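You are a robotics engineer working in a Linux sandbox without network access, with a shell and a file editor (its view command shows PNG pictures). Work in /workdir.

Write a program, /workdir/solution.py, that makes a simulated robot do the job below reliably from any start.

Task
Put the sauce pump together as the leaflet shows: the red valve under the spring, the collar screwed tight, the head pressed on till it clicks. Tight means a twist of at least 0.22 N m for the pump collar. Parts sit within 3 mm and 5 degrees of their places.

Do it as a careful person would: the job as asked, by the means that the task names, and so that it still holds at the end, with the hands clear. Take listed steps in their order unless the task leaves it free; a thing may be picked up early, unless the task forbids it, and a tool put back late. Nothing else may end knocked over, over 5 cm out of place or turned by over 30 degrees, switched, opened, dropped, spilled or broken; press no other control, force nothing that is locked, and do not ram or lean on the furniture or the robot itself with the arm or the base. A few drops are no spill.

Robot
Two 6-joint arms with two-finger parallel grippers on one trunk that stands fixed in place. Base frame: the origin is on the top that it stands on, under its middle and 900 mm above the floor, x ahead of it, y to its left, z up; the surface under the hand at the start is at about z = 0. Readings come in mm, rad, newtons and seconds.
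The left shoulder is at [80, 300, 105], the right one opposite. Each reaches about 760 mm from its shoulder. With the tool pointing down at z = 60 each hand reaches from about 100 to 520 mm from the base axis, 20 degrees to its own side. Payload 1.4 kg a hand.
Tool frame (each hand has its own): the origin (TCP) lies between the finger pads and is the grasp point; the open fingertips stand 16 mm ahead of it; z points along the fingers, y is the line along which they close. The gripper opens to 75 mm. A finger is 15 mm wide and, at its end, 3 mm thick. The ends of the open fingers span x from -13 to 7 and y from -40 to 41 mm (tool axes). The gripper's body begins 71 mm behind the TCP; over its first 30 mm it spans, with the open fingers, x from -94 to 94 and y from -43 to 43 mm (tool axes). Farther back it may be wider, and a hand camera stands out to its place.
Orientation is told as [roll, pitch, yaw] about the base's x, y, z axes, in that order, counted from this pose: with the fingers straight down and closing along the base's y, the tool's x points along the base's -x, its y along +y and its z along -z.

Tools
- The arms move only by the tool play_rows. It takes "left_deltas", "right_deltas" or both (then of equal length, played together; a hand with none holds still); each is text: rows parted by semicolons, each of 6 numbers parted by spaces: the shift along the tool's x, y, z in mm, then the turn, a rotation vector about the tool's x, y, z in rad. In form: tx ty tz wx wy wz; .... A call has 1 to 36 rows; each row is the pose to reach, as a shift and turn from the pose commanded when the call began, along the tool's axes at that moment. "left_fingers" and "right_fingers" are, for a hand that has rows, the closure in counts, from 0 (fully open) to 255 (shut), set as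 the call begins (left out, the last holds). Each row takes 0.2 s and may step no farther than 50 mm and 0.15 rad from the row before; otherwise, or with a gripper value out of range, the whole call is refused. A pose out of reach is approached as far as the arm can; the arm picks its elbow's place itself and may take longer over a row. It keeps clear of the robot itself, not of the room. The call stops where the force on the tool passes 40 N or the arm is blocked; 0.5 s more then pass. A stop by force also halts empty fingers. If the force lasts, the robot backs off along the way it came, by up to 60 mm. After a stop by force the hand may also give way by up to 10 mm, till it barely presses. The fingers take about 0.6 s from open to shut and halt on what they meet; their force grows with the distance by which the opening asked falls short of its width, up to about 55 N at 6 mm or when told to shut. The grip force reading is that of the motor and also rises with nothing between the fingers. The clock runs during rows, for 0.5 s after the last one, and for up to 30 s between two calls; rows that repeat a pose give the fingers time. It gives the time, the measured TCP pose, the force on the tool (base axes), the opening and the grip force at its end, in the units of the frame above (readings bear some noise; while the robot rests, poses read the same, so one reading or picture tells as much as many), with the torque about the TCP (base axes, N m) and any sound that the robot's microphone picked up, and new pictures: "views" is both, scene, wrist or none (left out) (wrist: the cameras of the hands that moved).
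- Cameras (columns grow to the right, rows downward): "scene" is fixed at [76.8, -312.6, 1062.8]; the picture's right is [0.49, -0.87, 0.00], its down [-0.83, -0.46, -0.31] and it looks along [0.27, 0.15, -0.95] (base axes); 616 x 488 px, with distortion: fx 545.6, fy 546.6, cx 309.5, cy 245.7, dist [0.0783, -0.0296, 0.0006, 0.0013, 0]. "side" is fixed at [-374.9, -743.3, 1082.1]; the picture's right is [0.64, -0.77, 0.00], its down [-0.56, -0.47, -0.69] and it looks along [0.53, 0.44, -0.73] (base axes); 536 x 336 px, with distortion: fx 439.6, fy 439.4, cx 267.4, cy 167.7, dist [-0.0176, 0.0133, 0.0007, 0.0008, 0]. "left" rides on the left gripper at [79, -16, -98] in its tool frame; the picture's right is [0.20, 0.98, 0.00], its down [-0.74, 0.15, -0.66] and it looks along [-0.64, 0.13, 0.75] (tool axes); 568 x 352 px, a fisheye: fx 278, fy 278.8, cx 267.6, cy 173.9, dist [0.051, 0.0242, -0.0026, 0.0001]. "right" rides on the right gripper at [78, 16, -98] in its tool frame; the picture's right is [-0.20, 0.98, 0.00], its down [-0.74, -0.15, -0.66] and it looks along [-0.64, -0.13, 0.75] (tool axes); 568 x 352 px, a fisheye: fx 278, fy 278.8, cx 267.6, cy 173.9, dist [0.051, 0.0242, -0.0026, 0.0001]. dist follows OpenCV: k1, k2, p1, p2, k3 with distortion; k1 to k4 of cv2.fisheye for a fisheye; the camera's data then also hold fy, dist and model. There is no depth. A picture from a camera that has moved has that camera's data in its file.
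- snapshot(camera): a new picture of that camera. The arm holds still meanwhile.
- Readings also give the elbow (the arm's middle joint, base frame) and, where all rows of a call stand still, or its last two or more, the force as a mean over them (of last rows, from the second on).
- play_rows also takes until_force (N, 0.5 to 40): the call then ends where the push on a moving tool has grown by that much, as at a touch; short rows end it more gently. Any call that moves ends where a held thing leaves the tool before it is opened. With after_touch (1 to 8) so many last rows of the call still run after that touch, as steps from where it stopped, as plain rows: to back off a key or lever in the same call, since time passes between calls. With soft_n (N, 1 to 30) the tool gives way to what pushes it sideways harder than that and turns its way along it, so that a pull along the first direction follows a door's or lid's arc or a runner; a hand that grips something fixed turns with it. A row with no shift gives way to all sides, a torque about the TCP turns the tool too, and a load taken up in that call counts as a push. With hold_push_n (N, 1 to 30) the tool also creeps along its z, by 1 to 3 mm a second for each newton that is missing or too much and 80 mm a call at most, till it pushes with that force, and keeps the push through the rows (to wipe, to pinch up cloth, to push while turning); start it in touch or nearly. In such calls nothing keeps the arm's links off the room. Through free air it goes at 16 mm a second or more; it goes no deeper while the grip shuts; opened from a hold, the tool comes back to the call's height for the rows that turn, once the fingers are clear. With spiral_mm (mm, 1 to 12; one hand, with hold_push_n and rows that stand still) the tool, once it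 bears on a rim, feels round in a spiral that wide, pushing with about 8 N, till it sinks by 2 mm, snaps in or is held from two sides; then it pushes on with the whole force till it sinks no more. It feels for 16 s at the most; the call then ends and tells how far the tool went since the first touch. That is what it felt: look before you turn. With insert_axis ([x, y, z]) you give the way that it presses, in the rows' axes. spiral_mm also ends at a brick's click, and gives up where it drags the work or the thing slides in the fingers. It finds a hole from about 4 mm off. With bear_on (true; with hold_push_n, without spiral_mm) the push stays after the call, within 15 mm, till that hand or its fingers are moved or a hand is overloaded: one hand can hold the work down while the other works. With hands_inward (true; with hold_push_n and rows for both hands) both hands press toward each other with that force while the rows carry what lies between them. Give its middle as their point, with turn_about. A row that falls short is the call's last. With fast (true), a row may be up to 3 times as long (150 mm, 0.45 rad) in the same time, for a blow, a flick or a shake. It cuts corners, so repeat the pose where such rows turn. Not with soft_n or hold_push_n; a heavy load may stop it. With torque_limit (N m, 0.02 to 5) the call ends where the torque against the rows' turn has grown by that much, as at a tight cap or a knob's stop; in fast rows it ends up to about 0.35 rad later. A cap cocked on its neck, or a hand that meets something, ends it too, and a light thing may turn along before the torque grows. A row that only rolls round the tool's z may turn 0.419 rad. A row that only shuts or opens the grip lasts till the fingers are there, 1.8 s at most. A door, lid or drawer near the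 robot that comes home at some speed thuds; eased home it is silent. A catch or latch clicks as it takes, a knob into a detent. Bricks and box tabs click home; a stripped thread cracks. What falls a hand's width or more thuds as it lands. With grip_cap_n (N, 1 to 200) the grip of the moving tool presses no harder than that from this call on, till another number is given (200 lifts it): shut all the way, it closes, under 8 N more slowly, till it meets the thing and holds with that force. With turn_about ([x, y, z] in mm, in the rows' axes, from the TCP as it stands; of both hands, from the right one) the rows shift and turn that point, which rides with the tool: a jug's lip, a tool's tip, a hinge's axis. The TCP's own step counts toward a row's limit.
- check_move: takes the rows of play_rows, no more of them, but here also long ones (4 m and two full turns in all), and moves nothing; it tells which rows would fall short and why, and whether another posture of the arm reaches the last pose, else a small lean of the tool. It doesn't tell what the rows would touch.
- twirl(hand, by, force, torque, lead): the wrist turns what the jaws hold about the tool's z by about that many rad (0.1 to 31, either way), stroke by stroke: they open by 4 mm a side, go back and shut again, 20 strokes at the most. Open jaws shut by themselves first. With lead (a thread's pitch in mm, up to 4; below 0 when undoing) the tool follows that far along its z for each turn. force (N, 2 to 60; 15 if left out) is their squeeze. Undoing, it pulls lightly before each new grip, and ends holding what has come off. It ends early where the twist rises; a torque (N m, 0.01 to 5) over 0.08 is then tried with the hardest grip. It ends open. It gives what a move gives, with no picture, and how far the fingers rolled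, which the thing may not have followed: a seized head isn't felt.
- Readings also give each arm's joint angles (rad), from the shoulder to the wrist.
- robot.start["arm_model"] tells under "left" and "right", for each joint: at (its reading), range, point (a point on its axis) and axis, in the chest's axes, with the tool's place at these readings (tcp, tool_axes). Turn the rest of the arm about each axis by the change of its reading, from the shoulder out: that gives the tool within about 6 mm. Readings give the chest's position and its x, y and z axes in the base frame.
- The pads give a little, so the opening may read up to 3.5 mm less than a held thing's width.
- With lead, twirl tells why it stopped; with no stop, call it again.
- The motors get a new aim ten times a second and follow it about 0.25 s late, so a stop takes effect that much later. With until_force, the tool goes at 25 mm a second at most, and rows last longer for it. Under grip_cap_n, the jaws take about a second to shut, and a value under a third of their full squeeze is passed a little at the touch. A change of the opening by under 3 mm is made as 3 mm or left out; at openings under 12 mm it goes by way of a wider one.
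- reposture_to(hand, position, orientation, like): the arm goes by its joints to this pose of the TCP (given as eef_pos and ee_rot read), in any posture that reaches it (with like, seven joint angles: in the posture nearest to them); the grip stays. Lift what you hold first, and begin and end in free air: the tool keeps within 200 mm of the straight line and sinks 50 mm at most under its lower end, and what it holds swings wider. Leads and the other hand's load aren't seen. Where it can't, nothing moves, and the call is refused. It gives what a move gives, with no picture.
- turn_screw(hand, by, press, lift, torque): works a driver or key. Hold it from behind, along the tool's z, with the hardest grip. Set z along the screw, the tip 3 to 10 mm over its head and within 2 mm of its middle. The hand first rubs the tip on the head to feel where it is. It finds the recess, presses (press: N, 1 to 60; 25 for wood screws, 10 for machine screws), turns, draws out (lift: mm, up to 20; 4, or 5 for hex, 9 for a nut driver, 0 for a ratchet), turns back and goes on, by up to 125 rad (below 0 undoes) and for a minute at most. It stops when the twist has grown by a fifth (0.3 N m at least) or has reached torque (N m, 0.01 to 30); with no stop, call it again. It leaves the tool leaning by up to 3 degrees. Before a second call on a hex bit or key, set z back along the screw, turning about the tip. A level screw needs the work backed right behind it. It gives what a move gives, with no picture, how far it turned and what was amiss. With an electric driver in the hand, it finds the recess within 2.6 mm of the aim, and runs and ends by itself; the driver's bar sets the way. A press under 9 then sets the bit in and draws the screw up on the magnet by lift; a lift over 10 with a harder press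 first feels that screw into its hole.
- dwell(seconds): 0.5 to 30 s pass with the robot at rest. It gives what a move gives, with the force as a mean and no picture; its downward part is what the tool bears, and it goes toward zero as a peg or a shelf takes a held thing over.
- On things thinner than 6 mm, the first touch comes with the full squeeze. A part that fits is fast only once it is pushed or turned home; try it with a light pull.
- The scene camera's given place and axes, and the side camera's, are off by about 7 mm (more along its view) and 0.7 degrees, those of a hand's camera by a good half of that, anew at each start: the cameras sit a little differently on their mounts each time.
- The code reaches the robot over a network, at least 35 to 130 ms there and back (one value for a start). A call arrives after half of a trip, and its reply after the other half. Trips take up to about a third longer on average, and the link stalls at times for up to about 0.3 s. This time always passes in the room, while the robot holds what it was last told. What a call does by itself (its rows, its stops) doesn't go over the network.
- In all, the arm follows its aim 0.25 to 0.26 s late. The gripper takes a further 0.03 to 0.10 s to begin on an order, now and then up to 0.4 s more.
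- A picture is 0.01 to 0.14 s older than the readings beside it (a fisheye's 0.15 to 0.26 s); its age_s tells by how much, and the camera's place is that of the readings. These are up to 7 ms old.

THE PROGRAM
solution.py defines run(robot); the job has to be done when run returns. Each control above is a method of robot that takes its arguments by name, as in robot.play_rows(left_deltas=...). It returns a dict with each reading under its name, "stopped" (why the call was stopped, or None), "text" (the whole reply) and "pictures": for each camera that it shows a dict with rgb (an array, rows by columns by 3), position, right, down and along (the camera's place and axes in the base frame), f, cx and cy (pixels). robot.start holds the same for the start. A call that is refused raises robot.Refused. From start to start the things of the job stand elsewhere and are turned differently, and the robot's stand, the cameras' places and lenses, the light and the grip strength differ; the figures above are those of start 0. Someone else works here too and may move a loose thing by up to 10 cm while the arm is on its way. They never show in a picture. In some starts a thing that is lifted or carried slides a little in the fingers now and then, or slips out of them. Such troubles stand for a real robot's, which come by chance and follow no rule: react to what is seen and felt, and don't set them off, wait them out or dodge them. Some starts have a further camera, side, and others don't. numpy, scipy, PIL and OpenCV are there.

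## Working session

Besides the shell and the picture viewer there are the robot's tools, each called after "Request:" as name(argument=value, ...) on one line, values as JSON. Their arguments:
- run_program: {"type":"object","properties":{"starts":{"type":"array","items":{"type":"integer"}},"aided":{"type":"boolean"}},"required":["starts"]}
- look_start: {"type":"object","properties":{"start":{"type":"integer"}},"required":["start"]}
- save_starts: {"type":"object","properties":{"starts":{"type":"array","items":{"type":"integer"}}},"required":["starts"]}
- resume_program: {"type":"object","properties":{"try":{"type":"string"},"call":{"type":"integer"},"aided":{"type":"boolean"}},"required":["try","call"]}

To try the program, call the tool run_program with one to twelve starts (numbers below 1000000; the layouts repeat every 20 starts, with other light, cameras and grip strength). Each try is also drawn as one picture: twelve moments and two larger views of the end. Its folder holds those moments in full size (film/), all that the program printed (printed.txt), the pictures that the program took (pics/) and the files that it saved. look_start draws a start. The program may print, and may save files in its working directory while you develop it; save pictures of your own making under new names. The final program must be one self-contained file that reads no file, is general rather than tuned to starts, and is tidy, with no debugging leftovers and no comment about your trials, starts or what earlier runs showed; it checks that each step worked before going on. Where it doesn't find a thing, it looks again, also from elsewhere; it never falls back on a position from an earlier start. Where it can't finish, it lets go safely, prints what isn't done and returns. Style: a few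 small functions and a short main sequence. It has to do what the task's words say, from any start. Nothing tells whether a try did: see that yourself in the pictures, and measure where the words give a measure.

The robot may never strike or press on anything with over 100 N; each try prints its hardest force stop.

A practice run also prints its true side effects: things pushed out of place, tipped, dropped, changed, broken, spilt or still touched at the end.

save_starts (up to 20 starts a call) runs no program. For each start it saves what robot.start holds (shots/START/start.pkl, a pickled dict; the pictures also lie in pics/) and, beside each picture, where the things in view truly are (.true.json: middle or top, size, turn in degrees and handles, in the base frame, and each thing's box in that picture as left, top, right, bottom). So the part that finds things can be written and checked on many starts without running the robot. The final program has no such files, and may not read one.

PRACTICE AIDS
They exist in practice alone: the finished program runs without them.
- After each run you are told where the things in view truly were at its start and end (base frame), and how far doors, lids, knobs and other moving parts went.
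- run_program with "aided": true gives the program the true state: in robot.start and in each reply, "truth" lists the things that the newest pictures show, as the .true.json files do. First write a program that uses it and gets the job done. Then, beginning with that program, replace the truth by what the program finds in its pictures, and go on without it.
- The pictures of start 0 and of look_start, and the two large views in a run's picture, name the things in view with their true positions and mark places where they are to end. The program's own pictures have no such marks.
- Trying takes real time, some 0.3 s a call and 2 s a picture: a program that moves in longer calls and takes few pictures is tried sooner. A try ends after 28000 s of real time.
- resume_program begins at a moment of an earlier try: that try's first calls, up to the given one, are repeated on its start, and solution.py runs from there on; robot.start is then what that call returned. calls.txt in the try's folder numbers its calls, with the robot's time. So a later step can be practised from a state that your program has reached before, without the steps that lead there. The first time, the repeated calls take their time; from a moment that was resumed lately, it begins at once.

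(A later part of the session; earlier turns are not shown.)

Request:
run_program(starts=[121,123,124,125,126,128,132,133,136,139], aided=true)

```text
start 121: the simulator could not run this start; take another

start 123: the program ran to its end; ended at 921 s after 356 calls; force stops 0; side effects: none; picture: runs/042_start123/film.png
truly, at the start (base frame, mm): sauce crock middle [343.0, -122.0, 62.0], turned -19.0 degrees; crock lid middle [272.0, 42.0, 25.0], turned -8.0 degrees; pump barrel middle [311.0, 169.0, 60.0], turned 29.0 degrees; foot valve middle [432.0, 126.0, 20.0], turned -26.0 degrees; return spring middle [490.0, -329.0, 9.0], turned -91.0 degrees; pump plunger middle [410.0, -245.0, 60.0], turned -90.0 degrees; portion ring middle [214.0, -335.0, 18.0], turned -76.0 degrees; portion ring middle [436.0, -412.0, 18.0], turned 86.0 degrees; pump collar middle [210.0, -222.0, 25.0], turned -177.0 degrees; pump head middle [300.0, -365.0, 24.0], turned -92.0 degrees; roasted bean jar middle [410.0, 250.0, 50.0], turned -90.0 degrees; cup of grounds middle [370.0, 380.0, 33.0], turned -90.0 degrees; print key middle [593.0, -260.0, 79.0], slid to -0.0 (shut 0.0, open 3.0); probe thermometer middle [249.0, 343.0, 9.0], turned -100.0 degrees; pump drying board middle [335.0, -120.0, 14.0], turned -90.0 degrees; label printer middle [610.0, -220.0, 51.0], turned -90.0 degrees
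truly, at the end (base frame, mm): sauce crock middle [343.0, -122.0, 62.0], turned -19.0 degrees; crock lid middle [344.0, -122.0, 119.0], turned -19.0 degrees; pump barrel middle [512.0, -119.0, 21.0], turned -105.0 degrees; foot valve middle [432.0, 126.0, 20.0], turned -26.0 degrees; return spring middle [490.0, -329.0, 9.0], turned -91.0 degrees; pump plunger middle [410.0, -245.0, 60.0], turned -90.0 degrees; portion ring middle [214.0, -335.0, 18.0], turned -76.0 degrees; portion ring middle [436.0, -412.0, 18.0], turned 86.0 degrees; pump collar middle [210.0, -222.0, 25.0], turned -177.0 degrees; pump head middle [300.0, -365.0, 24.0], turned -92.0 degrees; pump drying board middle [335.0, -120.0, 14.0], turned -90.0 degrees; teal t-shirt middle [98.0, 634.0, 32.0], its own corners (two of the hem, then the upper outer ends) [[19.0, 629.0, 1.0], [91.0, 639.0, 1.0], [148.0, 536.0, 1.0], [43.0, 711.0, 1.0]], the middle of its top edge [182.0, 612.0, 5.0], 20% lying open; bench brush middle [250.0, 570.0, 7.0], turned -82.0 degrees; print key middle [593.0, -260.0, 79.0], slid to -0.0 (shut 0.0, open 3.0); probe thermometer middle [249.0, 343.0, 9.0], turned -100.0 degrees; label printer middle [610.0, -220.0, 51.0], turned -90.0 degrees
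truly, parts that move: print key slides from 0 (shut) to 3 (open) mm: -0 at the start, -0 to -0 on the way, -0 at the end; label printer cover turns from 0 (shut) to 95 (open) degrees: -0 at the start, -0 to -0 on the way, -0 at the end; grinder crank turns from 0 (shut) to 360 (open) degrees: -0 at the start, -0 to -0 on the way, -0 at the end
Looking again, as the barrel is not to be seen on the pump.
Looking again, as the barrel lies where no hand can take it.
Looking again, as the barrel lies where no hand can take it.
Looking again, as the barrel lies where no hand can take it.
OOPS ['File "solution 7 run', 'g_work 325 mount'] KeyboardInterrupt: too many troubles

start 124: the simulator could not run this start; take another

start 125: the simulator could not run this start; take another

start 126: the program ran to its end; ended at 1706 s after 978 calls; force stops 0; side effects: pump ring2 is still touched; picture: runs/042_start126/film.png
truly, at the start (base frame, mm): sauce crock middle [395.0, -165.0, 62.0], turned 13.0 degrees; crock lid middle [288.0, -9.0, 25.0], turned 91.0 degrees; pump barrel middle [386.0, -1.0, 60.0], turned -67.0 degrees; foot valve middle [451.0, -43.0, 20.0], turned 90.0 degrees; return spring middle [243.0, -307.0, 35.0], turned 166.0 degrees; pump plunger middle [410.0, -295.0, 60.0], turned -90.0 degrees; portion ring middle [457.0, -352.0, 18.0], turned -88.0 degrees; portion ring middle [235.0, -369.0, 18.0], turned 18.0 degrees; pump collar middle [300.0, -355.0, 25.0], turned 33.0 degrees; pump head middle [305.0, -457.0, 24.0], turned 10.0 degrees; cup of grounds middle [370.0, 330.0, 33.0], turned -90.0 degrees; roasted bean jar middle [410.0, 200.0, 50.0], turned -90.0 degrees; pump drying board middle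 [335.0, -170.0, 14.0], turned -90.0 degrees; probe thermometer middle [249.0, 293.0, 9.0], turned -100.0 degrees; print key middle [593.0, -310.0, 79.0], slid to -0.0 (shut 0.0, open 3.0); label printer middle [610.0, -270.0, 51.0], turned -90.0 degrees
truly, at the end (base frame, mm): sauce crock middle [399.0, -165.0, 62.0], turned 13.0 degrees; crock lid middle [399.0, -165.0, 119.0], turned 103.0 degrees; pump barrel middle [400.0, -165.0, 94.0], turned -72.0 degrees; foot valve middle [400.0, -165.0, 60.0], turned 118.0 degrees; return spring middle [401.0, -165.0, 91.0], turned -147.0 degrees; pump plunger middle [399.0, -165.0, 161.0], turned -64.0 degrees; portion ring middle [458.0, -352.0, 18.0], turned -88.0 degrees; portion ring middle [371.0, -161.0, 308.0], turned -59.0 degrees; pump collar middle [399.0, -165.0, 133.0], turned 96.0 degrees; pump head middle [306.0, -457.0, 24.0], turned 10.0 degrees; pump drying board middle [336.0, -170.0, 14.0], turned -90.0 degrees; sauce pump leaflet middle [615.0, 28.0, 133.0], turned -92.0 degrees; roasted bean jar middle [410.0, 200.0, 50.0], turned -90.0 degrees; print key middle [593.0, -310.0, 79.0], slid to -0.0 (shut 0.0, open 3.0); label printer cover middle [661.0, -270.0, 91.0], turned to -0.0 degrees (shut 0.0, open 95.0); label printer middle [610.0, -270.0, 51.0], turned -90.0 degrees
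truly, parts that move: print key slides from 0 (shut) to 3 (open) mm: -0 at the start, -0 to -0 on the way, -0 at the end; label printer cover turns from 0 (shut) to 95 (open) degrees: -0 at the start, -0 to -0 on the way, -0 at the end; grinder crank turns from 0 (shut) to 360 (open) degrees: -0 at the start, -0 to -0 on the way, -0 at the end; sealer jaw turns from -24 (shut) to 0 (open) degrees: -24 at the start, -24 to -24 on the way, -24 at the end
OOPS ['g_work 160 enter', 'g_work 152 lower', 'a_core 399 lower', 'a_core 294 play', 'a_core 428 call'] KeyboardInterrupt: out of time

start 128: the program ran to its end; ended at 596 s after 173 calls; force stops 0; side effects: none; picture: runs/042_start128/film.png
truly, at the start (base frame, mm): sauce crock middle [318.0, -240.0, 62.0], turned 165.0 degrees; crock lid middle [240.0, 18.0, 25.0], turned 147.0 degrees; pump barrel middle [515.0, -235.0, 16.0], turned -111.0 degrees; foot valve middle [382.0, -143.0, 20.0], turned 10.0 degrees; return spring middle [245.0, -358.0, 35.0], turned 2.0 degrees; pump plunger middle [410.0, -345.0, 60.0], turned -90.0 degrees; portion ring middle [419.0, -279.0, 18.0], turned -107.0 degrees; portion ring middle [482.0, -516.0, 12.0], turned -82.0 degrees; pump collar middle [361.0, -490.0, 25.0], turned -154.0 degrees; pump head middle [285.0, -461.0, 24.0], turned -172.0 degrees; roasted bean jar middle [410.0, 150.0, 50.0], turned -90.0 degrees; cup of grounds middle [370.0, 280.0, 33.0], turned -90.0 degrees; probe thermometer middle [249.0, 243.0, 9.0], turned -100.0 degrees; sample pouch middle [320.0, -730.0, 6.0]; grinder crank middle [570.0, 451.0, 159.0], turned to -0.0 degrees (shut 0.0, open 360.0); bench brush middle [250.0, 470.0, 7.0], turned -82.0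 degrees
truly, at the end (base frame, mm): sauce crock middle [318.0, -240.0, 62.0], turned 165.0 degrees; crock lid middle [318.0, -239.0, 119.0], turned 165.0 degrees; pump barrel middle [515.0, -235.0, 16.0], turned -111.0 degrees; foot valve middle [382.0, -143.0, 20.0], turned 10.0 degrees; return spring middle [245.0, -358.0, 35.0], turned 2.0 degrees; pump plunger middle [410.0, -345.0, 60.0], turned -90.0 degrees; portion ring middle [419.0, -279.0, 18.0], turned -107.0 degrees; portion ring middle [482.0, -516.0, 12.0], turned -82.0 degrees; pump collar middle [361.0, -490.0, 25.0], turned -154.0 degrees; pump head middle [285.0, -461.0, 24.0], turned -172.0 degrees; pump drying board middle [335.0, -220.0, 14.0], turned -90.0 degrees; teal t-shirt middle [98.0, 534.0, 32.0], its own corners (two of the hem, then the upper outer ends) [[19.0, 529.0, 1.0], [91.0, 539.0, 1.0], [148.0, 436.0, 1.0], [43.0, 611.0, 1.0]], the middle of its top edge [182.0, 512.0, 5.0], 20% lying open; print key middle [593.0, -360.0, 79.0], slid to -0.0 (shut 0.0, open 3.0); bench brush middle [250.0, 470.0, 7.0], turned -82.0 degrees; label printer middle [610.0, -320.0, 51.0], turned -90.0 degrees; label printer cover middle [661.0, -320.0, 91.0], turned to -0.0 degrees (shut 0.0, open 95.0)
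truly, parts that move: grinder crank turns from 0 (shut) to 360 (open) degrees: -0 at the start, -0 to -0 on the way, -0 at the end; print key slides from 0 (shut) to 3 (open) mm: -0 at the start, -0 to -0 on the way, -0 at the end; label printer cover turns from 0 (shut) to 95 (open) degrees: -0 at the start, -0 to -0 on the way, -0 at the end; sealer jaw turns from -24 (shut) to 0 (open) degrees: -24 at the start, -24 to -24 on the way, -24 at the end; sealer timer dial turns from 0 (shut) to 100 (open) degrees: 0 at the start, 0 to 0 on the way, 0 at the end
Looking again, as the barrel lies where no hand can take it.
Looking again, as the barrel lies where no hand can take it.
Looking again, as the barrel lies where no hand can take it.
Looking again, as the barrel lies where no hand can take it.
OOPS ['File "solution 7 run', 'g_work 325 mount'] KeyboardInterrupt: too many troubles

start 132: the simulator could not run this start; take another

start 133: the program ran to its end; ended at 1702 s after 480 calls; force stops 0; side effects: none; picture: runs/042_start133/film.png
truly, at the start (base frame, mm): sauce crock middle [307.0, 19.0, 62.0], turned -90.0 degrees; crock lid middle [193.0, 233.0, 24.0], turned -95.0 degrees; pump barrel middle [327.0, 193.0, 60.0], turned 126.0 degrees; foot valve middle [396.0, 188.0, 20.0], turned 20.0 degrees; return spring middle [444.0, 46.0, 35.0], turned 96.0 degrees; pump plunger middle [408.0, -105.0, 60.0], turned -90.0 degrees; portion ring middle [212.0, -191.0, 18.0], turned 4.0 degrees; portion ring middle [481.0, 88.0, 12.0], turned 95.0 degrees; pump collar middle [227.0, -97.0, 25.0], turned 165.0 degrees; pump head middle [398.0, -294.0, 24.0], turned -56.0 degrees; roasted bean jar middle [410.0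, 400.0, 50.0], turned -90.0 degrees; sample pouch middle [320.0, -480.0, 6.0]; cup of grounds middle [370.0, 530.0, 33.0], turned -90.0 degrees; sauce pump leaflet middle [649.0, 227.0, 133.0], turned -89.0 degrees; sealer jaw middle [640.0, -401.0, 160.0], turned to -24.0 degrees (shut -24.0, open 0.0); print key middle [593.0, -110.0, 79.0], slid to -0.0 (shut 0.0, open 3.0)
truly, at the end (base frame, mm): sauce crock middle [311.0, 15.0, 62.0], turned -85.0 degrees; crock lid middle [444.0, 132.0, 59.0], turned 100.0 degrees; pump barrel middle [444.0, 136.0, 56.0], turned 173.0 degrees; foot valve middle [396.0, 188.0, 20.0], turned 20.0 degrees; return spring middle [476.0, -3.0, 9.0], turned -177.0 degrees; pump plunger middle [408.0, -105.0, 60.0], turned -90.0 degrees; portion ring middle [212.0, -191.0, 18.0], turned 4.0 degrees; portion ring middle [493.0, 93.0, 12.0], turned 100.0 degrees; pump collar middle [227.0, -97.0, 25.0], turned 165.0 degrees; pump head middle [398.0, -294.0, 24.0], turned -56.0 degrees; roasted bean jar middle [410.0, 400.0, 50.0], turned -90.0 degrees; sauce pump leaflet middle [649.0, 227.0, 133.0], turned -89.0 degrees; sample pouch middle [320.0, -595.0, 6.0]; sample pouch middle [320.0, -480.0, 6.0]; cup of grounds middle [370.0, 530.0, 33.0], turned -90.0 degrees; probe thermometer middle [249.0, 493.0, 9.0], turned -100.0 degrees
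truly, parts that move: sealer jaw turns from -24 (shut) to 0 (open) degrees: -24 at the start, -24 to -24 on the way, -24 at the end; print key slides from 0 (shut) to 3 (open) mm: -0 at the start, -0 to -0 on the way, -0 at the end; sealer timer dial turns from 0 (shut) to 100 (open) degrees: 0 at the start, 0 to 0 on the way, 0 at the end; label printer cover turns from 0 (shut) to 95 (open) degrees: -0 at the start, -0 to -0 on the way, -0 at the end; grinder crank turns from 0 (shut) to 360 (open) degrees: -0 at the start, -0 to -0 on the way, -0 at the end
Looking again, as the barrel is not to be seen on the pump.
Looking again, as the barrel is nowhere to be seen.
Looking again, as the barrel is nowhere to be seen.
OOPS ['f_job 57 take_post', 'f_job 31 travel', 'a_core 315 swing', 'a_core 294 play', 'a_core 428 call'] KeyboardInterrupt: out of time

start 136: the simulator could not run this start; take another

start 139: the program ran to its end; ended at 1705 s after 845 calls; force stops 1, the hardest at 43 N; side effects: none; picture: runs/042_start139/film.png
truly, at the start (base frame, mm): sauce crock middle [261.0, 34.0, 62.0], turned 159.0 degrees; crock lid middle [227.0, 350.0, 25.0], turned 97.0 degrees; pump barrel middle [408.0, -53.0, 60.0], turned 53.0 degrees; foot valve middle [346.0, 413.0, 20.0], turned 134.0 degrees; return spring middle [472.0, -138.0, 35.0], turned 82.0 degrees; pump plunger middle [426.0, 1.0, 60.0], turned -91.0 degrees; portion ring middle [449.0, 122.0, 18.0], turned -78.0 degrees; portion ring middle [461.0, 50.0, 18.0], turned 28.0 degrees; pump collar middle [329.0, 236.0, 25.0], turned 94.0 degrees; pump head middle [287.0, -92.0, 24.0], turned 74.0 degrees; sample pouch middle [320.0, -380.0, 6.0]; pump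 drying board middle [353.0, 127.0, 14.0], turned -91.0 degrees; roasted bean jar middle [410.0, 500.0, 50.0], turned -90.0 degrees; sauce pump leaflet middle [637.0, 325.0, 133.0], turned -91.0 degrees; sealer jaw middle [640.0, -301.0, 160.0], turned to -24.0 degrees (shut -24.0, open 0.0); sample pouch middle [320.0, -495.0, 6.0]
truly, at the end (base frame, mm): sauce crock middle [263.0, 34.0, 62.0], turned 159.0 degrees; crock lid middle [264.0, 41.0, 125.0], turned 64.0 degrees; pump barrel middle [264.0, 41.0, 100.0], turned -178.0 degrees; foot valve middle [264.0, 41.0, 66.0], turned -41.0 degrees; return spring middle [264.0, 40.0, 97.0], turned 69.0 degrees; pump plunger middle [264.0, 40.0, 167.0], turned -95.0 degrees; portion ring middle [264.0, 40.0, 158.0], turned -86.0 degrees; portion ring middle [264.0, 41.0, 170.0], turned -5.0 degrees; pump collar middle [264.0, 41.0, 139.0], turned -21.0 degrees; pump head middle [279.0, 57.0, 222.0], turned 138.0 degrees; pump drying board middle [354.0, 127.0, 14.0], turned -91.0 degrees; print key middle [593.0, -10.0, 79.0], slid to -0.0 (shut 0.0, open 3.0)
truly, parts that move: sealer jaw turns from -24 (shut) to 0 (open) degrees: -24 at the start, -24 to -24 on the way, -24 at the end; print key slides from 0 (shut) to 3 (open) mm: -0 at the start, -0 to -0 on the way, -0 at the end; label printer cover turns from 0 (shut) to 95 (open) degrees: -0 at the start, -0 to -0 on the way, -0 at the end; sealer timer dial turns from 0 (shut) to 100 (open) degrees: 0 at the start, 0 to 0 on the way, 0 at the end
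Looking again, as the left arm was stopped on its way: stopped in row 10 (left hand): the force on the tool passed its limit at 43 N (the readings are from after the stop); the commanded pose is now the measured one.
OOPS ['g_work 190 push_down', 'g_work 197 inspect', 'g_work 78 both_views', 'f_job 39 look', 'a_core 436 look'] KeyboardInterrupt: out of time
```

```bash
cd /workdir; ls runs | grep 042; for s in 121 124 125 132 136; do echo == $s; ls runs/042_start$s | head -3; tail -2 runs/042_start$s/log.txt | cut -c1-200; done; dmesg 2>/dev/null | tail -3; free -m; cat /sys/fs/cgroup/memory.events 2>/dev/null
```

```text
042_start121
042_start123
042_start124
042_start125
042_start126
042_start128
042_start132
042_start133
042_start136
042_start139
== 121
b0063_lid.pkl
log.txt
pics
  63   plan lid True right score 13.72 lean 25 h 23 end t0 [278. 114.  26.] t0 y94 err [1.3 1.4 1.4] T t0 y-86
  65   approach right lid 0.62 [ 0.4 -0.9  0.6]
== 124
b0064_lid.pkl
b0070_insert.pkl
b0112_barrel.pkl
 112 MOUNT barrel cpu 114 t 304
 112  BRING
== 125
log.txt
pics
printed.txt
 102   find second ring [([405.0, -522.0], 0.34)]
 102 located second ring [ 405. -522.   18.] t0 y90 err [-2.4 -0.4 -0.1] T t0 y159
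== 132
log.txt
pics
printed.txt
 125   find head [([429.0, -301.0], 0.39)]
 125 located head [ 443. -321.   23.] t0 y35 err [-1.2  0.1 -0.8] T t0 y34
== 136
b0070_lid.pkl
b0078_insert.pkl
log.txt
  72   approach right lid 0.54 [-3.2 -0.6  1.9]
  77   closed 34.90 36.00
               total        used        free      shared  buff/cache   available
Mem:            3987         316        3749          13          89        3670
Swap:              0           0           0
```

```bash
cd /workdir; grep -v "find \|refit\|shares\|located\|arrive\|twist" runs/042_start139/log.txt | cut -c1-170
```

```text
  58 label [262.  34.  64.] t0 y159 err [1.1 0.2 1.8] T t0 y159
  58 MOUNT lid cpu 48 t 152
  58  BRING
  58   plan lid True left score 13.61 lean 25 h 23 end t0 [228. 350.  29.] t0 y-173 err [1.2 0.4 3.8] T t0 y97
  61   approach left lid 0.57 [-0.9 -2.1 -2.2]
  65   closed 35.00 36.00
  70    sight crock 0.42 0.48/0.31 at [-0.3  0.8 17.8] t0.6 y-0.2 dp [ 0.7 -0.5  1.7] dt [0. 0. 0.] TRUE [ -3.   1. 117.] t1 dy0 
  74    sight crock 0.46 0.51/0.34 at [-0.2  0.3  5. ] t0.8 y-0.3 dp [0.1 0.9 0.5] dt [0. 0. 0.] TRUE [ -1.   1. 104.] t0 dy0 
  82     lower f7 left 1.4 maxF 7 [ 0.6 -0.4 -1.4] off [-0.2 -0.7]
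  84     sight crock 0.45 0.50/0.36 at [-1.4 -0.3 -4.3] t0.9 y-0.1 dp [0.  0.3 0.2] dt [0. 0. 0.] TRUE [ 0.  0. 94.] t0 dy0 
  84    ENTER True
  88   lower f8 left 13.9 maxF 9 [ 0.6  0.7 -1.6] off [ 0.4 -0.4]
  93   INSPECT 0.51 0.51 [-0.6 -1.8 95.1] t0.9 y0.8 TRUE [ 0.  0. 94.] t0 dy0
  93 MOUNT barrel cpu 95 t 241
  93  BRING
  93   plan barrel True right score 11.64 lean 35 h 95 end t0 [409. -53.  61.] t0 y90 err [0.8 0.3 1.2] T t0 y53
  97   approach right barrel 0.58 [ 0.  -0.7 -0.3]
 103   closed 33.30 35.00
 109    sight lid 0.36 0.65/0.52 at [ 2.5  2.1 11.4] t0.5  dp [ 1.3  2.2 -3.9] dt [ 0.7 -1.   1.6] TRUE [ -2.   3. 134.] t2 dy35 
 113    sight lid 0.37 0.64/0.36 at [ 1.6 -2.3  8.4] t1.2  dp [ 0.7  0.2 -0.9] dt [-2.1  0.6 -5. ] TRUE [  1.   0. 128.] t2 dy37 
 116    sight lid 0.40 0.62/0.38 at [0.1 1.4 4.7] t0.5  dp [-0.8  0.1 -0.4] dt [ 0.1 -0.5 -0.8] TRUE [ -2.   0. 124.] t1 dy37 
 119    sight lid 0.40 0.62/0.50 at [ 0.3 -0.   4.6] t0.7  dp [ 0.6 -0.4  0.2] dt [-0.2  0.4  1.4] TRUE [ -1.   0. 124.] t2 dy37 
 129     lower f16 left 1.1 maxF 5 [-0.8 -0.7 -2.2] off [0.5 0.8]
 131     sight lid 0.35 0.43/0.26 at [ -0.2  -0.3 -12.7] t1.0  dp [ 0.1 -1.5  0.2] dt [0. 0. 0.] TRUE [ -1.   0. 106.] t1 dy35 
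 131    ENTER True
 156   lower f24 left 8.4 maxF 26 [ 1.8 -0.1  1.5] off [-1.6  4.5]
 161   INSPECT 0.47 0.36 [ 0.3 -0.2 39.9] t0.5 y73.8 TRUE [ 0.  1. 39.] t1 dy33
 161  PRESS
 164   approach left lid 0.53 [-0.9 -1.7 -0. ]
 175   lower f24 left 11.3 maxF 24 [-0.9  1.8  2.8] off [-0.2 -1.3]
 180   INSPECT 0.50 0.35 [-0.2  1.3 34.4] t0.8 y-0.0 TRUE [ 0.  0. 34.] t0 dy33
 180 MOUNT valve cpu 127 t 464
 180  BRING
 180   plan valve True left score 11.95 lean 25 h 17 end t0 [344. 414.  23.] t0 y90 err [-1.8  1.2  2.6] T t0 y134
 184   approach left valve 0.61 [ 0.5 -0.1 -0.8]
 188   closed 19.00 21.00
 194    sight barrel 0.52 0.40/0.41 at [ 1.8  0.5 14.8] t0.4  dp [ 0.7 -1.  -0.8] dt [-1.  -2.   0.3] TRUE [  0.   2. 144.] t1 dy166 
 198    sight barrel 0.50 0.37/0.37 at [-0.2 -1.6  3.8] t0.2  dp [-0.2 -0.  -0.2] dt [-0.9 -0.3 -0.6] TRUE [  1.  -1. 133.] t2 dy167 
 201    sight barrel 0.50 0.40/0.37 at [0. 0. 5.] t0.9  dp [ 0.3 -0.3  0.1] dt [0.7 0.1 0.2] TRUE [  0.   0. 135.] t2 dy167 
 209     lower f16 left 1.5 maxF 17 [-2.7 -0.1 -3.4] off [1.9 1.6]
 211     sight barrel 0.24 0.26/0.00 at [ 1.8 -1.3 -5.5] t1.5  dp [-0.5  0.3 -0. ] dt [0. 0. 0.] TRUE [  0.   0. 124.] t1 dy167 
 211    ENTER True
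 218   lower f16 left 5.0 maxF 18 [-1.9  2.2 -0.9] off [ 0.1 -0. ]
 220 MOUNT spring cpu 129 t 540
 220  BRING
 220   plan spring True right score 11.28 lean 25 h 42 end t0 [ 472. -138.   35.] t0 y90 err [ 0.1  0.4 -0.4] T t0 y82
 223   approach right spring 0.65 [-0.3 -0.4  0.8]
 226   closed 18.80 20.00
 231    sight barrel 0.40 0.36/0.37 at [ 0.3 -1.6 20.5] t1.2  dp [0.8 1.4 0.1] dt [-0.3  0.5  1. ] TRUE [  0.  -1. 151.] t1 dy-97 
 235    sight barrel 0.42 0.40/0.33 at [-3.6 -0.8 12.4] t3.8  dp [-2.  -1.8  0.7] dt [-2.5 -0.3 -0.3] TRUE [ -1.  -3. 142.] t2 dy-97 
 239    sight barrel 0.42 0.38/0.36 at [ 0.8  0.4 12.9] t0.3  dp [-0.1  0.   0.5] dt [ 0.8 -0.5  0. ] TRUE [ -1.   0. 143.] t4 dy-97 
 248     lower f20 left 9.3 maxF 21 [-0.8 -1.7  0. ] off [1.6 1.8]
 250     sight barrel 0.44 0.38/0.42 at [ 3.2 -1.1 -0.9] t0.1  dp [ 0.4 -0.1 -0.2] dt [0. 0. 0.] TRUE [  0.   1. 130.] t3 dy-96 
 250    ENTER False
 254    sight barrel 0.46 0.35/0.36 at [-4.8  0.6  5.4] t3.7  dp [-1.  -1.5  0.5] dt [0.6 0.6 0.2] TRUE [ -3.  -3. 135.] t3 dy-95 
 258    sight barrel 0.40 0.41/0.36 at [1.3 1.4 5.3] t0.5  dp [ 0.3  0.  -1. ] dt [ 0.4 -0.5 -1.7] TRUE [ -2.   1. 135.] t4 dy-95 
 261    sight barrel 0.43 0.25/0.08 at [-4.2  2.3  5.9] t0.8  dp [-0.  -0.4  0.1] dt [ 2.9  3.1 -0.4] TRUE [ -1.  -1. 135.] t4 dy-96 
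 264    sight barrel 0.42 0.39/0.38 at [ 6.  -2.3  5.1] t2.3  dp [1.3 0.8 0.1] dt [-2.9 -3.1  1.1] TRUE [  4.   3. 136.] t4 dy-96 
 273     lower f20 left -3.5 maxF 18 [-2.6 -4.1  2.4] off [3.1 7.5]
 275     sight barrel 0.37 0.32/0.33 at [  6.3  -0.8 -12.7] t1.0  dp [ 0.  -1.7  0.8] dt [0. 0. 0.] TRUE [  1.   3. 118.] t8 dy-87 
 275    ENTER True
 291   lower f22 left 4.2 maxF 22 [-0.9 -0.4  3.3] off [ 1.9 -0.3]
 293  BRING
 293   plan spring True right score 8.97 lean 25 h 42 end t0 [266.  37. 137.] t1 y68 err [3.7 0.2 2.2] T t5 y72
 296   approach right spring 0.50 [-0.8  1.   0.5]
 300   closed 17.90 20.00
 305    sight barrel 0.42 0.23/0.33 at [-7.5  3.5 18.6] t2.0  dp [-1.5 -2.4  0. ] dt [3.  2.2 0.3] TRUE [ -6.  -5. 149.] t7 dy-85 
 309    sight barrel 0.42 0.41/0.32 at [ 0.5 -0.6 10.9] t0.4  dp [-0.1 -0.4  1.1] dt [-1.7 -0.   2.3] TRUE [  0.   0. 143.] t4 dy-85 
 312    sight barrel 0.42 0.40/0.25 at [ 0.9  0.6 12.1] t0.5  dp [-0.   0.2 -0.1] dt [0.6 0.  1. ] TRUE [ -1.   1. 145.] t4 dy-85 
 325     lower f20 left 8.6 maxF 21 [-0.6 -0.5 -1.1] off [2.7 2.5]
 327     sight barrel 0.45 0.41/0.36 at [ 2.5 -0.8 -0.8] t1.2  dp [-0.5 -1.3  0.6] dt [0. 0. 0.] TRUE [  1.   3. 132.] t3 dy-87 
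 327    ENTER False
 332    sight barrel 0.49 0.40/0.35 at [-0.6  1.9  7.8] t3.6  dp [-1.5 -1.2 -0.2] dt [-0.3  0.4 -2.1] TRUE [ -1.   2. 139.] t2 dy-84 
 336    sight barrel 0.49 0.40/0.32 at [ 0.4 -1.3  5.6] t0.1  dp [0.2 0.3 2.1] dt [ 0.   0.7 -0.1] TRUE [  1.   0. 135.] t2 dy-86 
 339    sight barrel 0.47 0.38/0.31 at [-0.   0.7  5.9] t0.7  dp [-0.3 -0.1  0.4] dt [0.5 0.2 0.1] TRUE [  0.   1. 135.] t2 dy-86 
 344     lower f20 left 0.4 maxF 1 [0.5 1.6 1.5] off [ 0.8 -2. ]
 346     sight barrel 0.42 0.34/0.37 at [-1.1 -2.8 -9.3] t1.7  dp [1.5 0.2 0.3] dt [0. 0. 0.] TRUE [  0.   0. 119.] t1 dy-86 
 346    ENTER True
 364   lower f22 left 6.9 maxF 24 [-0.1 -0.4 -1.3] off [0.1 2.9]
 366  PUSH_AGAIN
 369   approach left spring 0.42 [-0.4  0.4 -0.7]
 375   closed 18.50 20.00
 386   lower f22 left 3.7 maxF 22 [-1.5  0.8  2.2] off [ 0.6 -0.5]
 388 MOUNT plunger cpu 137 t 796
 388  BRING
 388   plan plunger True left score 14.16 lean 25 h 58 end t0 [426.   1.  59.] t0 y89 err [-1.3  0.4 -0.5] T t0 y-91
 390   approach left plunger 0.26 [ 1.3 -1.5  1.4]
 393   closed 10.90 12.00
 398    sight barrel 0.32 0.33/0.39 at [ 0.9  2.1 24.5] t0.2  dp [ 0.5 -0.6  0.5] dt [ 1.4 -1.4 -0.7] TRUE [ -1.   2. 154.] t0 dy120 
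 401    sight barrel 0.34 0.35/0.41 at [ 0.8  0.4 17.6] t1.7  dp [0.2 0.4 0.2] dt [ 0.1  0.5 -0.1] TRUE [  1.   0. 146.] t1 dy120 
 405    sight barrel 0.34 0.36/0.38 at [-0.8 -3.1 17.5] t1.0  dp [ 0.9 -0.4 -0.4] dt [-0.5  0.7 -0.9] TRUE [  2.  -1. 146.] t1 dy120 
 408    sight barrel 0.34 0.34/0.39 at [ 1.  -1.  19.1] t1.3  dp [ 0.1  0.1 -0.1] dt [-0.1 -1.1 -0.2] TRUE [  0.   1. 148.] t1 dy120 
 420     lower f30 left -2.9 maxF 17 [ 1.3 -1.9  0.4] off [ 0.7 -0.3]
 422     sight barrel 0.33 0.28/0.25 at [  0.8   0.9 -13.1] t1.3  dp [-1.4  0.8 -0.2] dt [0. 0. 0.] TRUE [  0.   0. 116.] t0 dy120 
 422    ENTER True
 434   lower f33 left 13.3 maxF 35 [ 1.5 -1.   0.2] off [-0.2 -1.9]
 439   INSPECT 0.59 0.24 [  0.   -0.4 103.1] t0.4 y-60.0 TRUE [  0.   1. 102.] t1 dy120
 439 MOUNT collar cpu 140 t 868
 439  BRING
 439   plan collar True left score 13.75 lean 35 h 17 end t0 [328. 238.  25.] t0 y90 err [-0.6  2.   0.5] T t0 y94
 442   approach left collar 0.33 [1.7 0.5 1.5]
 445   closed 45.10 46.00
 450    sight plunger 0.43 0.25/0.24 at [ 2.7  1.3 35.8] t0.5  dp [ 0.5  2.  -0.5] dt [ 0.7 -1.6  0.4] TRUE [ -2.   4. 211.] t1 dy-165 tt0.6 [  0.   1. 102.] t1 dy120
 454    sight plunger 0.44 0.25/0.20 at [0.3 0.1 4.9] t0.7  dp [0.  0.  0.4] dt [-0.7 -0.2 -0.2] TRUE [ -1.   1. 180.] t1 dy-165 tt0.1 [  0.   1. 102.] t1 dy120
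 459     lower f7 left 10.5 maxF 7 [ 1.1 -0.6  0.6] off [ 1.5 -1.6]
 460     wiggle 3.50 [ 1.  -0.8 -1.1] [-1.2  1.4 -1.6]
 465     lower f7 left -0.3 maxF 2 [ 0.8 -1.3  0.5] off [-0.8  0.9]
 467     sight plunger 0.38 0.36/0.41 at [ -2.1  -2.5 -20.3] t1.6  dp [-0.6 -0.2 -0.1] dt [0. 0. 0.] TRUE [  0.  -2. 155.] t1 dy-164 tt0.1 [  0.  -1. 102.] t2 dy119
 467    ENTER True
 471    sight lid 0.43 0.45/0.52 at [ 3.2 -0.6  5.5] t0.8  dp [ 0.2  0.3 -0.1] dt [-1.1 -2.2 -1.4] TRUE [  1.   4. 134.] t1 dy-165 
 474    sight lid 0.43 0.40/0.52 at [ 3.8 -1.3  3.2] t0.3  dp [ 0.3 -0.3 -0.2] dt [-0.6 -1.8  0.8] TRUE [  1.   3. 133.] t1 dy-165 
 477    sight lid 0.39 0.41/0.56 at [ 0.9 -1.3  6.1] t1.6  dp [-0.2  0.2  0.3] dt [ 0.1  0.5 -0.6] TRUE [  0.   1. 135.] t2 dy-165 
 481    sight lid 0.43 0.43/0.54 at [0.8 1.3 5. ] t0.5  dp [ 0.1 -0.2  0.3] dt [ 0.1 -0.2  0.3] TRUE [ -2.   2. 134.] t1 dy-163 
 485     lower f7 left 8.7 maxF 10 [2.5 0.4 4.7] off [-0.  -0.5]
 486     wiggle 3.50 [-0.2  0.1  0.5] [-1.3  1.1  1.7]
 492     lower f7 left 10.2 maxF 11 [ 0.9 -1.1  0. ] off [ 0.2 -0. ]
 493     wiggle 5 [ 0.3 -1.1 -0.3] [-1.1  0.9 -1.7]
 497     lower f7 left 8.3 maxF 8 [ 0.3 -1.   0.6] off [0.1 0.1]
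 499     sight lid 0.46 0.43/0.46 at [-1.4 -0.5  0.3] t0.4  dp [ 0.1 -0.2 -0.1] dt [0. 0. 0.] TRUE [ -3.  -2. 130.] t1 dy-165 
 499    ENTER False
 503    sight lid 0.41 0.46/0.57 at [-1.   2.3  7. ] t0.6  dp [0.3 0.4 0. ] dt [ 0.8 -0.3 -0.7] TRUE [ -4.   0. 136.] t1 dy-165 
 506    sight lid 0.42 0.46/0.57 at [0.5 2.6 5.7] t1.3  dp [0.4 0.3 0. ] dt [-0.1 -0.9 -0.3] TRUE [ -3.   0. 134.] t1 dy-165 
 509    sight lid 0.44 0.45/0.57 at [0.2 1.6 4.1] t1.7  dp [0.2 0.6 0.3] dt [0.2 1.7 0.5] TRUE [ -3.   1. 133.] t2 dy-164 
 513    sight lid 0.41 0.44/0.56 at [-1.  -0.7  4.6] t0.9  dp [0.  0.3 0. ] dt [-0.7 -0.  -0.1] TRUE [ -1.  -1. 133.] t0 dy-164 
 517     lower f7 left -0.4 maxF 1 [ 1.4 -0.9  1.4] off [-0.6  0.1]
 519     sight lid 0.46 0.43/0.47 at [-1.1 -0.4 -8.5] t1.0  dp [-0.  -0.3 -0.1] dt [0. 0. 0.] TRUE [ -1.   0. 120.] t1 dy-164 
 519    ENTER True
 522   lower f8 left 21.0 maxF 11 [-2.   2.4 -2. ] off [ 0.6 -0.3]
 527   INSPECT 0.52 0.40 [  0.4  -0.1 116.4] t1.3 y-178.1 TRUE [  0.   0. 116.] t0 dy-162
 530    approach left collar 0.54 [ 0.1 -2.  -0.4]
 602      STOP stopped in row 4 (left hand): the torque grew by the amount asked; the commanded pose is now the measured one
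 607  screwed [-0.1 -0.  -0.1]
 610  INSPECT 0.67 0.41 [ -0.2   0.1 108.4] t1.1 y0.0 TRUE [  0.   0. 108.] t0 dy-175
 610 MOUNT first ring cpu 147 t 1237
 610  BRING
 610   plan first ring True left score 11.65 lean 25 h 13 end t0 [450. 122.  19.] t0 y90 err [-0.4 -0.2  0.6] T t0 y-78
 613   approach left first ring 0.61 [-0.2 -0.1 -0.6]
 616   closed 22.70 24.00
 621    sight plunger 0.57 0.23/0.23 at [ 0.4 -2.7 15.2] t0.7  dp [ 2.3 -2.  -0.1] dt [-0.4  0.8  0.1] TRUE [  1.   0. 212.] t1 dy146 tt0.4 [ -1.   0. 102.] t1 dy114
 625    sight plunger 0.55 0.25/0.21 at [-0.6 -2.3  4. ] t0.6  dp [ 0.7 -0.7 -0.6] dt [-1.1 -0.8 -0.2] TRUE [  0.   0. 202.] t1 dy147 tt0.8 [ -1.   0. 102.] t1 dy114
 628    sight plunger 0.55 0.25/0.22 at [-0.5  0.2  4.5] t0.1  dp [ 0.2 -0.3  0.1] dt [ 0.9 -0.   0.3] TRUE [ -2.   1. 202.] t1 dy147 tt0.6 [ -1.   0. 102.] t1 dy114
 634     lower f7 left 9.8 maxF 10 [-0.8  0.4 -0.2] off [0.8 0.1]
 635     wiggle 3.50 [ 1.5 -0.1  0.6] [0.  1.  0.5]
 639     lower f7 left 10.6 maxF 10 [ 0.6 -2.1  0.6] off [0.2 0.1]
 640     wiggle 5 [ 1.2 -1.2  0.2] [-1.   0.1  0.2]
 645     lower f7 left 0.4 maxF 2 [ 1.6 -1.6  1.6] off [-0.3  2. ]
 647     sight plunger 0.48 0.49/0.29 at [  1.1  -3.2 -19.5] t0.5  dp [-0.  -0.2  0.1] dt [0. 0. 0.] TRUE [  1.   0. 178.] t1 dy147 tt0.6 [  0.   0. 102.] t1 dy113
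 647    ENTER True
 659   lower f8 left 11.9 maxF 9 [-0.4 -1.8  1. ] off [-0.6  0.1]
 664   INSPECT 0.43 0.49 [  0.5  -0.3 134.2] t0.6 y-45.6 TRUE [  0.   1. 134.] t0 dy145
 664 MOUNT second ring cpu 150 t 1338
 664  BRING
 664   plan second ring True left score 13.62 lean 25 h 11 end t0 [462.  50.  18.] t0 y90 err [ 0.3  0.3 -0.1] T t0 y28
 666     STOP stopped in row 10 (left hand): the force on the tool passed its limit at 43 N (the readings are from after the stop); the commanded pose is now the me
 666    TROUBLE the left arm was stopped on its way: stopped in row 10 (left hand): the force on the tool passed its limit at 43 N (the readings are from after the stop);
 666  FREE_HANDS
 668  SURVEY
 690  BRING
 690   plan second ring True left score 12.80 lean 35 h 13 end t0 [462.  50.  17.] t4 y90 err [ 0.4 -0.1 -1.1] T t0 y28
 693   approach left second ring 0.35 [1.6 1.  0.9]
 698   closed 23.00 24.00
 703    sight plunger 0.54 0.20/0.19 at [11.6  4.8 20.6] t1.9  dp [ 0.8 -1.   1.9] dt [ -1.5 -11.3  -2.4] TRUE [  0.  16. 216.] t3 dy-169 tt3.9 [ -3.   7. 108.] t4 dy106
 707    sight plunger 0.56 0.21/0.19 at [ 0.2 -1.3  1.8] t0.9  dp [ 0.7 -0.2 -0.3] dt [-0.6 -0.6  2.2] TRUE [ -1.   3. 200.] t1 dy-169 tt3.9 [ -3.   7. 108.] t4 dy106
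 710    sight plunger 0.55 0.22/0.19 at [0.3 1.2 4.6] t1.2  dp [-0.1  0.1  0.3] dt [ 0.8 -0.3  0.1] TRUE [ -3.   5. 203.] t2 dy-169 tt3.6 [ -3.   7. 108.] t4 dy106
 713    sight plunger 0.55 0.23/0.21 at [ 0.2 -0.9  2.8] t1.2  dp [ 0.3 -0.3 -0.1] dt [-0.3 -0.1  2.5] TRUE [ -1.   3. 204.] t2 dy-169 tt3.3 [ -3.   7. 108.] t4 dy106
 718     lower f7 left 12.8 maxF 8 [-0.7  1.1 -1.7] off [0.5 0.7]
 719     wiggle 3.50 [-0.7  2.  -0.8] [-2.1  1.2 -1.7]
 725     lower f7 left -0.9 maxF 2 [ 1.  -1.8  1. ] off [-0.4  0.8]
 727     sight plunger 0.50 0.43/0.49 at [  1.6  -0.8 -21. ] t0.8  dp [ 0.  -0.1 -0.1] dt [0. 0. 0.] TRUE [ -1.   4. 180.] t0 dy-169 tt3.3 [ -2.   6. 108.] t5 dy106
 727    ENTER True
 734   lower f8 left 16.8 maxF 9 [ 0.1 -0.7 -0.4] off [0.7 1.6]
 739   INSPECT 0.37 0.24 [  0.6  -0.3 148.9] t2.7 y-89.6 TRUE [ -1.   5. 151.] t4 dy-169
 739 MOUNT head cpu 157 t 1514
 739  BRING
 739   plan head True right score 12.92 lean 45 h 14 end t0 [288. -92.  25.] t0 y74 err [ 0.3 -0.1  0.8] T t0 y74
 742   approach right head 0.25 [-0.9  1.4 -2.3]
 748   closed 33.00 34.00
 753    sight plunger 0.29 0.23/0.20 at [ 0.3  3.7 22.8] t2.2 y-1.1 dp [-0.6  0.1  2.4] dt [ 4.5 -6.3 -3.2] TRUE [ -2.   5. 224.] t1 dy-18 tt5.1 [ -2.   5. 108.] t5 dy106
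 757    sight plunger 0.34 0.21/0.19 at [ 1.7 -0.4  3.9] t0.3 y0.7 dp [ 1.1 -0.4  0.3] dt [-0.6 -0.3  1.3] TRUE [  1.   3. 208.] t2 dy-17 tt5.7 [ -2.   5. 108.] t5 dy106
 760    sight plunger 0.33 0.22/0.21 at [0.9 0.  4.4] t0.4 y0.3 dp [ 0.1 -0.3  0.3] dt [ 0.2 -0.6  0.1] TRUE [  0.   3. 208.] t2 dy-17 tt5.7 [ -2.   5. 108.] t5 dy106
 767     lower f7 left 2.1 maxF 7 [ 2.2  1.8 -0.5] off [-1.1  0.4]
 768     wiggle 3.50 [0.8 1.4 1. ] [-0.3 -0.7  1.1]
 773     lower f7 left 2.8 maxF 7 [-1.1  1.1 -3.8] off [ 1.3 -0.9]
 774     wiggle 5 [1.5 1.  1.2] [1.4 0.3 1.9]
 777     lower f7 left 2.5 maxF 8 [-1.9 -0.6 -1.1] off [ 0.3 -0.6]
 779     sight plunger 0.31 0.31/0.34 at [ 4.2 -1.4 -3.8] t0.8 y-0.1 dp [-0.  -0.  -0.3] dt [0. 0. 0.] TRUE [  3.   3. 200.] t2 dy-18 tt5.7 [  2.   5. 108.] t2 dy110
 779    ENTER True
 786     HEARD ['heard: snap'] {'heard': 'snap'}
 792   lower f28 left 12.4 maxF 28 [-0.6 -0.2 -2. ] off [-0.8  6.1]
 797   INSPECT 0.35 0.34 [  1.   -0.3 188.8] t4.4 y1.0 TRUE [  1.   5. 198.] t8 dy-17
 797  PUSH_AGAIN
 800   approach right head 0.43 [ 1.4 -0.6 -0.5]
 804   closed 33.00 34.00
 815   lower f28 left 12.5 maxF 28 [-0.3 -0.1  4.2] off [4.1 3.7]
 820   INSPECT 0.52 0.38 [  1.   -0.8 189.3] t6.2 y0.7 TRUE [  0.   5. 198.] t8 dy-20
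 820  PUSH_AGAIN
 823   approach right head 0.41 [ 0.1  0.7 -0.4]
 826   closed 32.80 34.00
 839   lower f28 left 13.4 maxF 29 [-1.  -2.9  0.5] off [3.4 3.7]
 842 OOPS ['g_work 190 push_down', 'g_work 197 inspect', 'g_work 78 both_views', 'f_job 39 look', 'a_core 436 look'] KeyboardInterrupt: out of time
 845 END lid [  1.   7. 100.] t0 dy-5; barrel [ 1.  7. 40.] t0 dy23; valve [ 1.  7. 46.] t0 dy160; spring [ 1.  6. 62.] t0 dy-90; plunger [  1.   6. 108.] t0 dy106; colla
```

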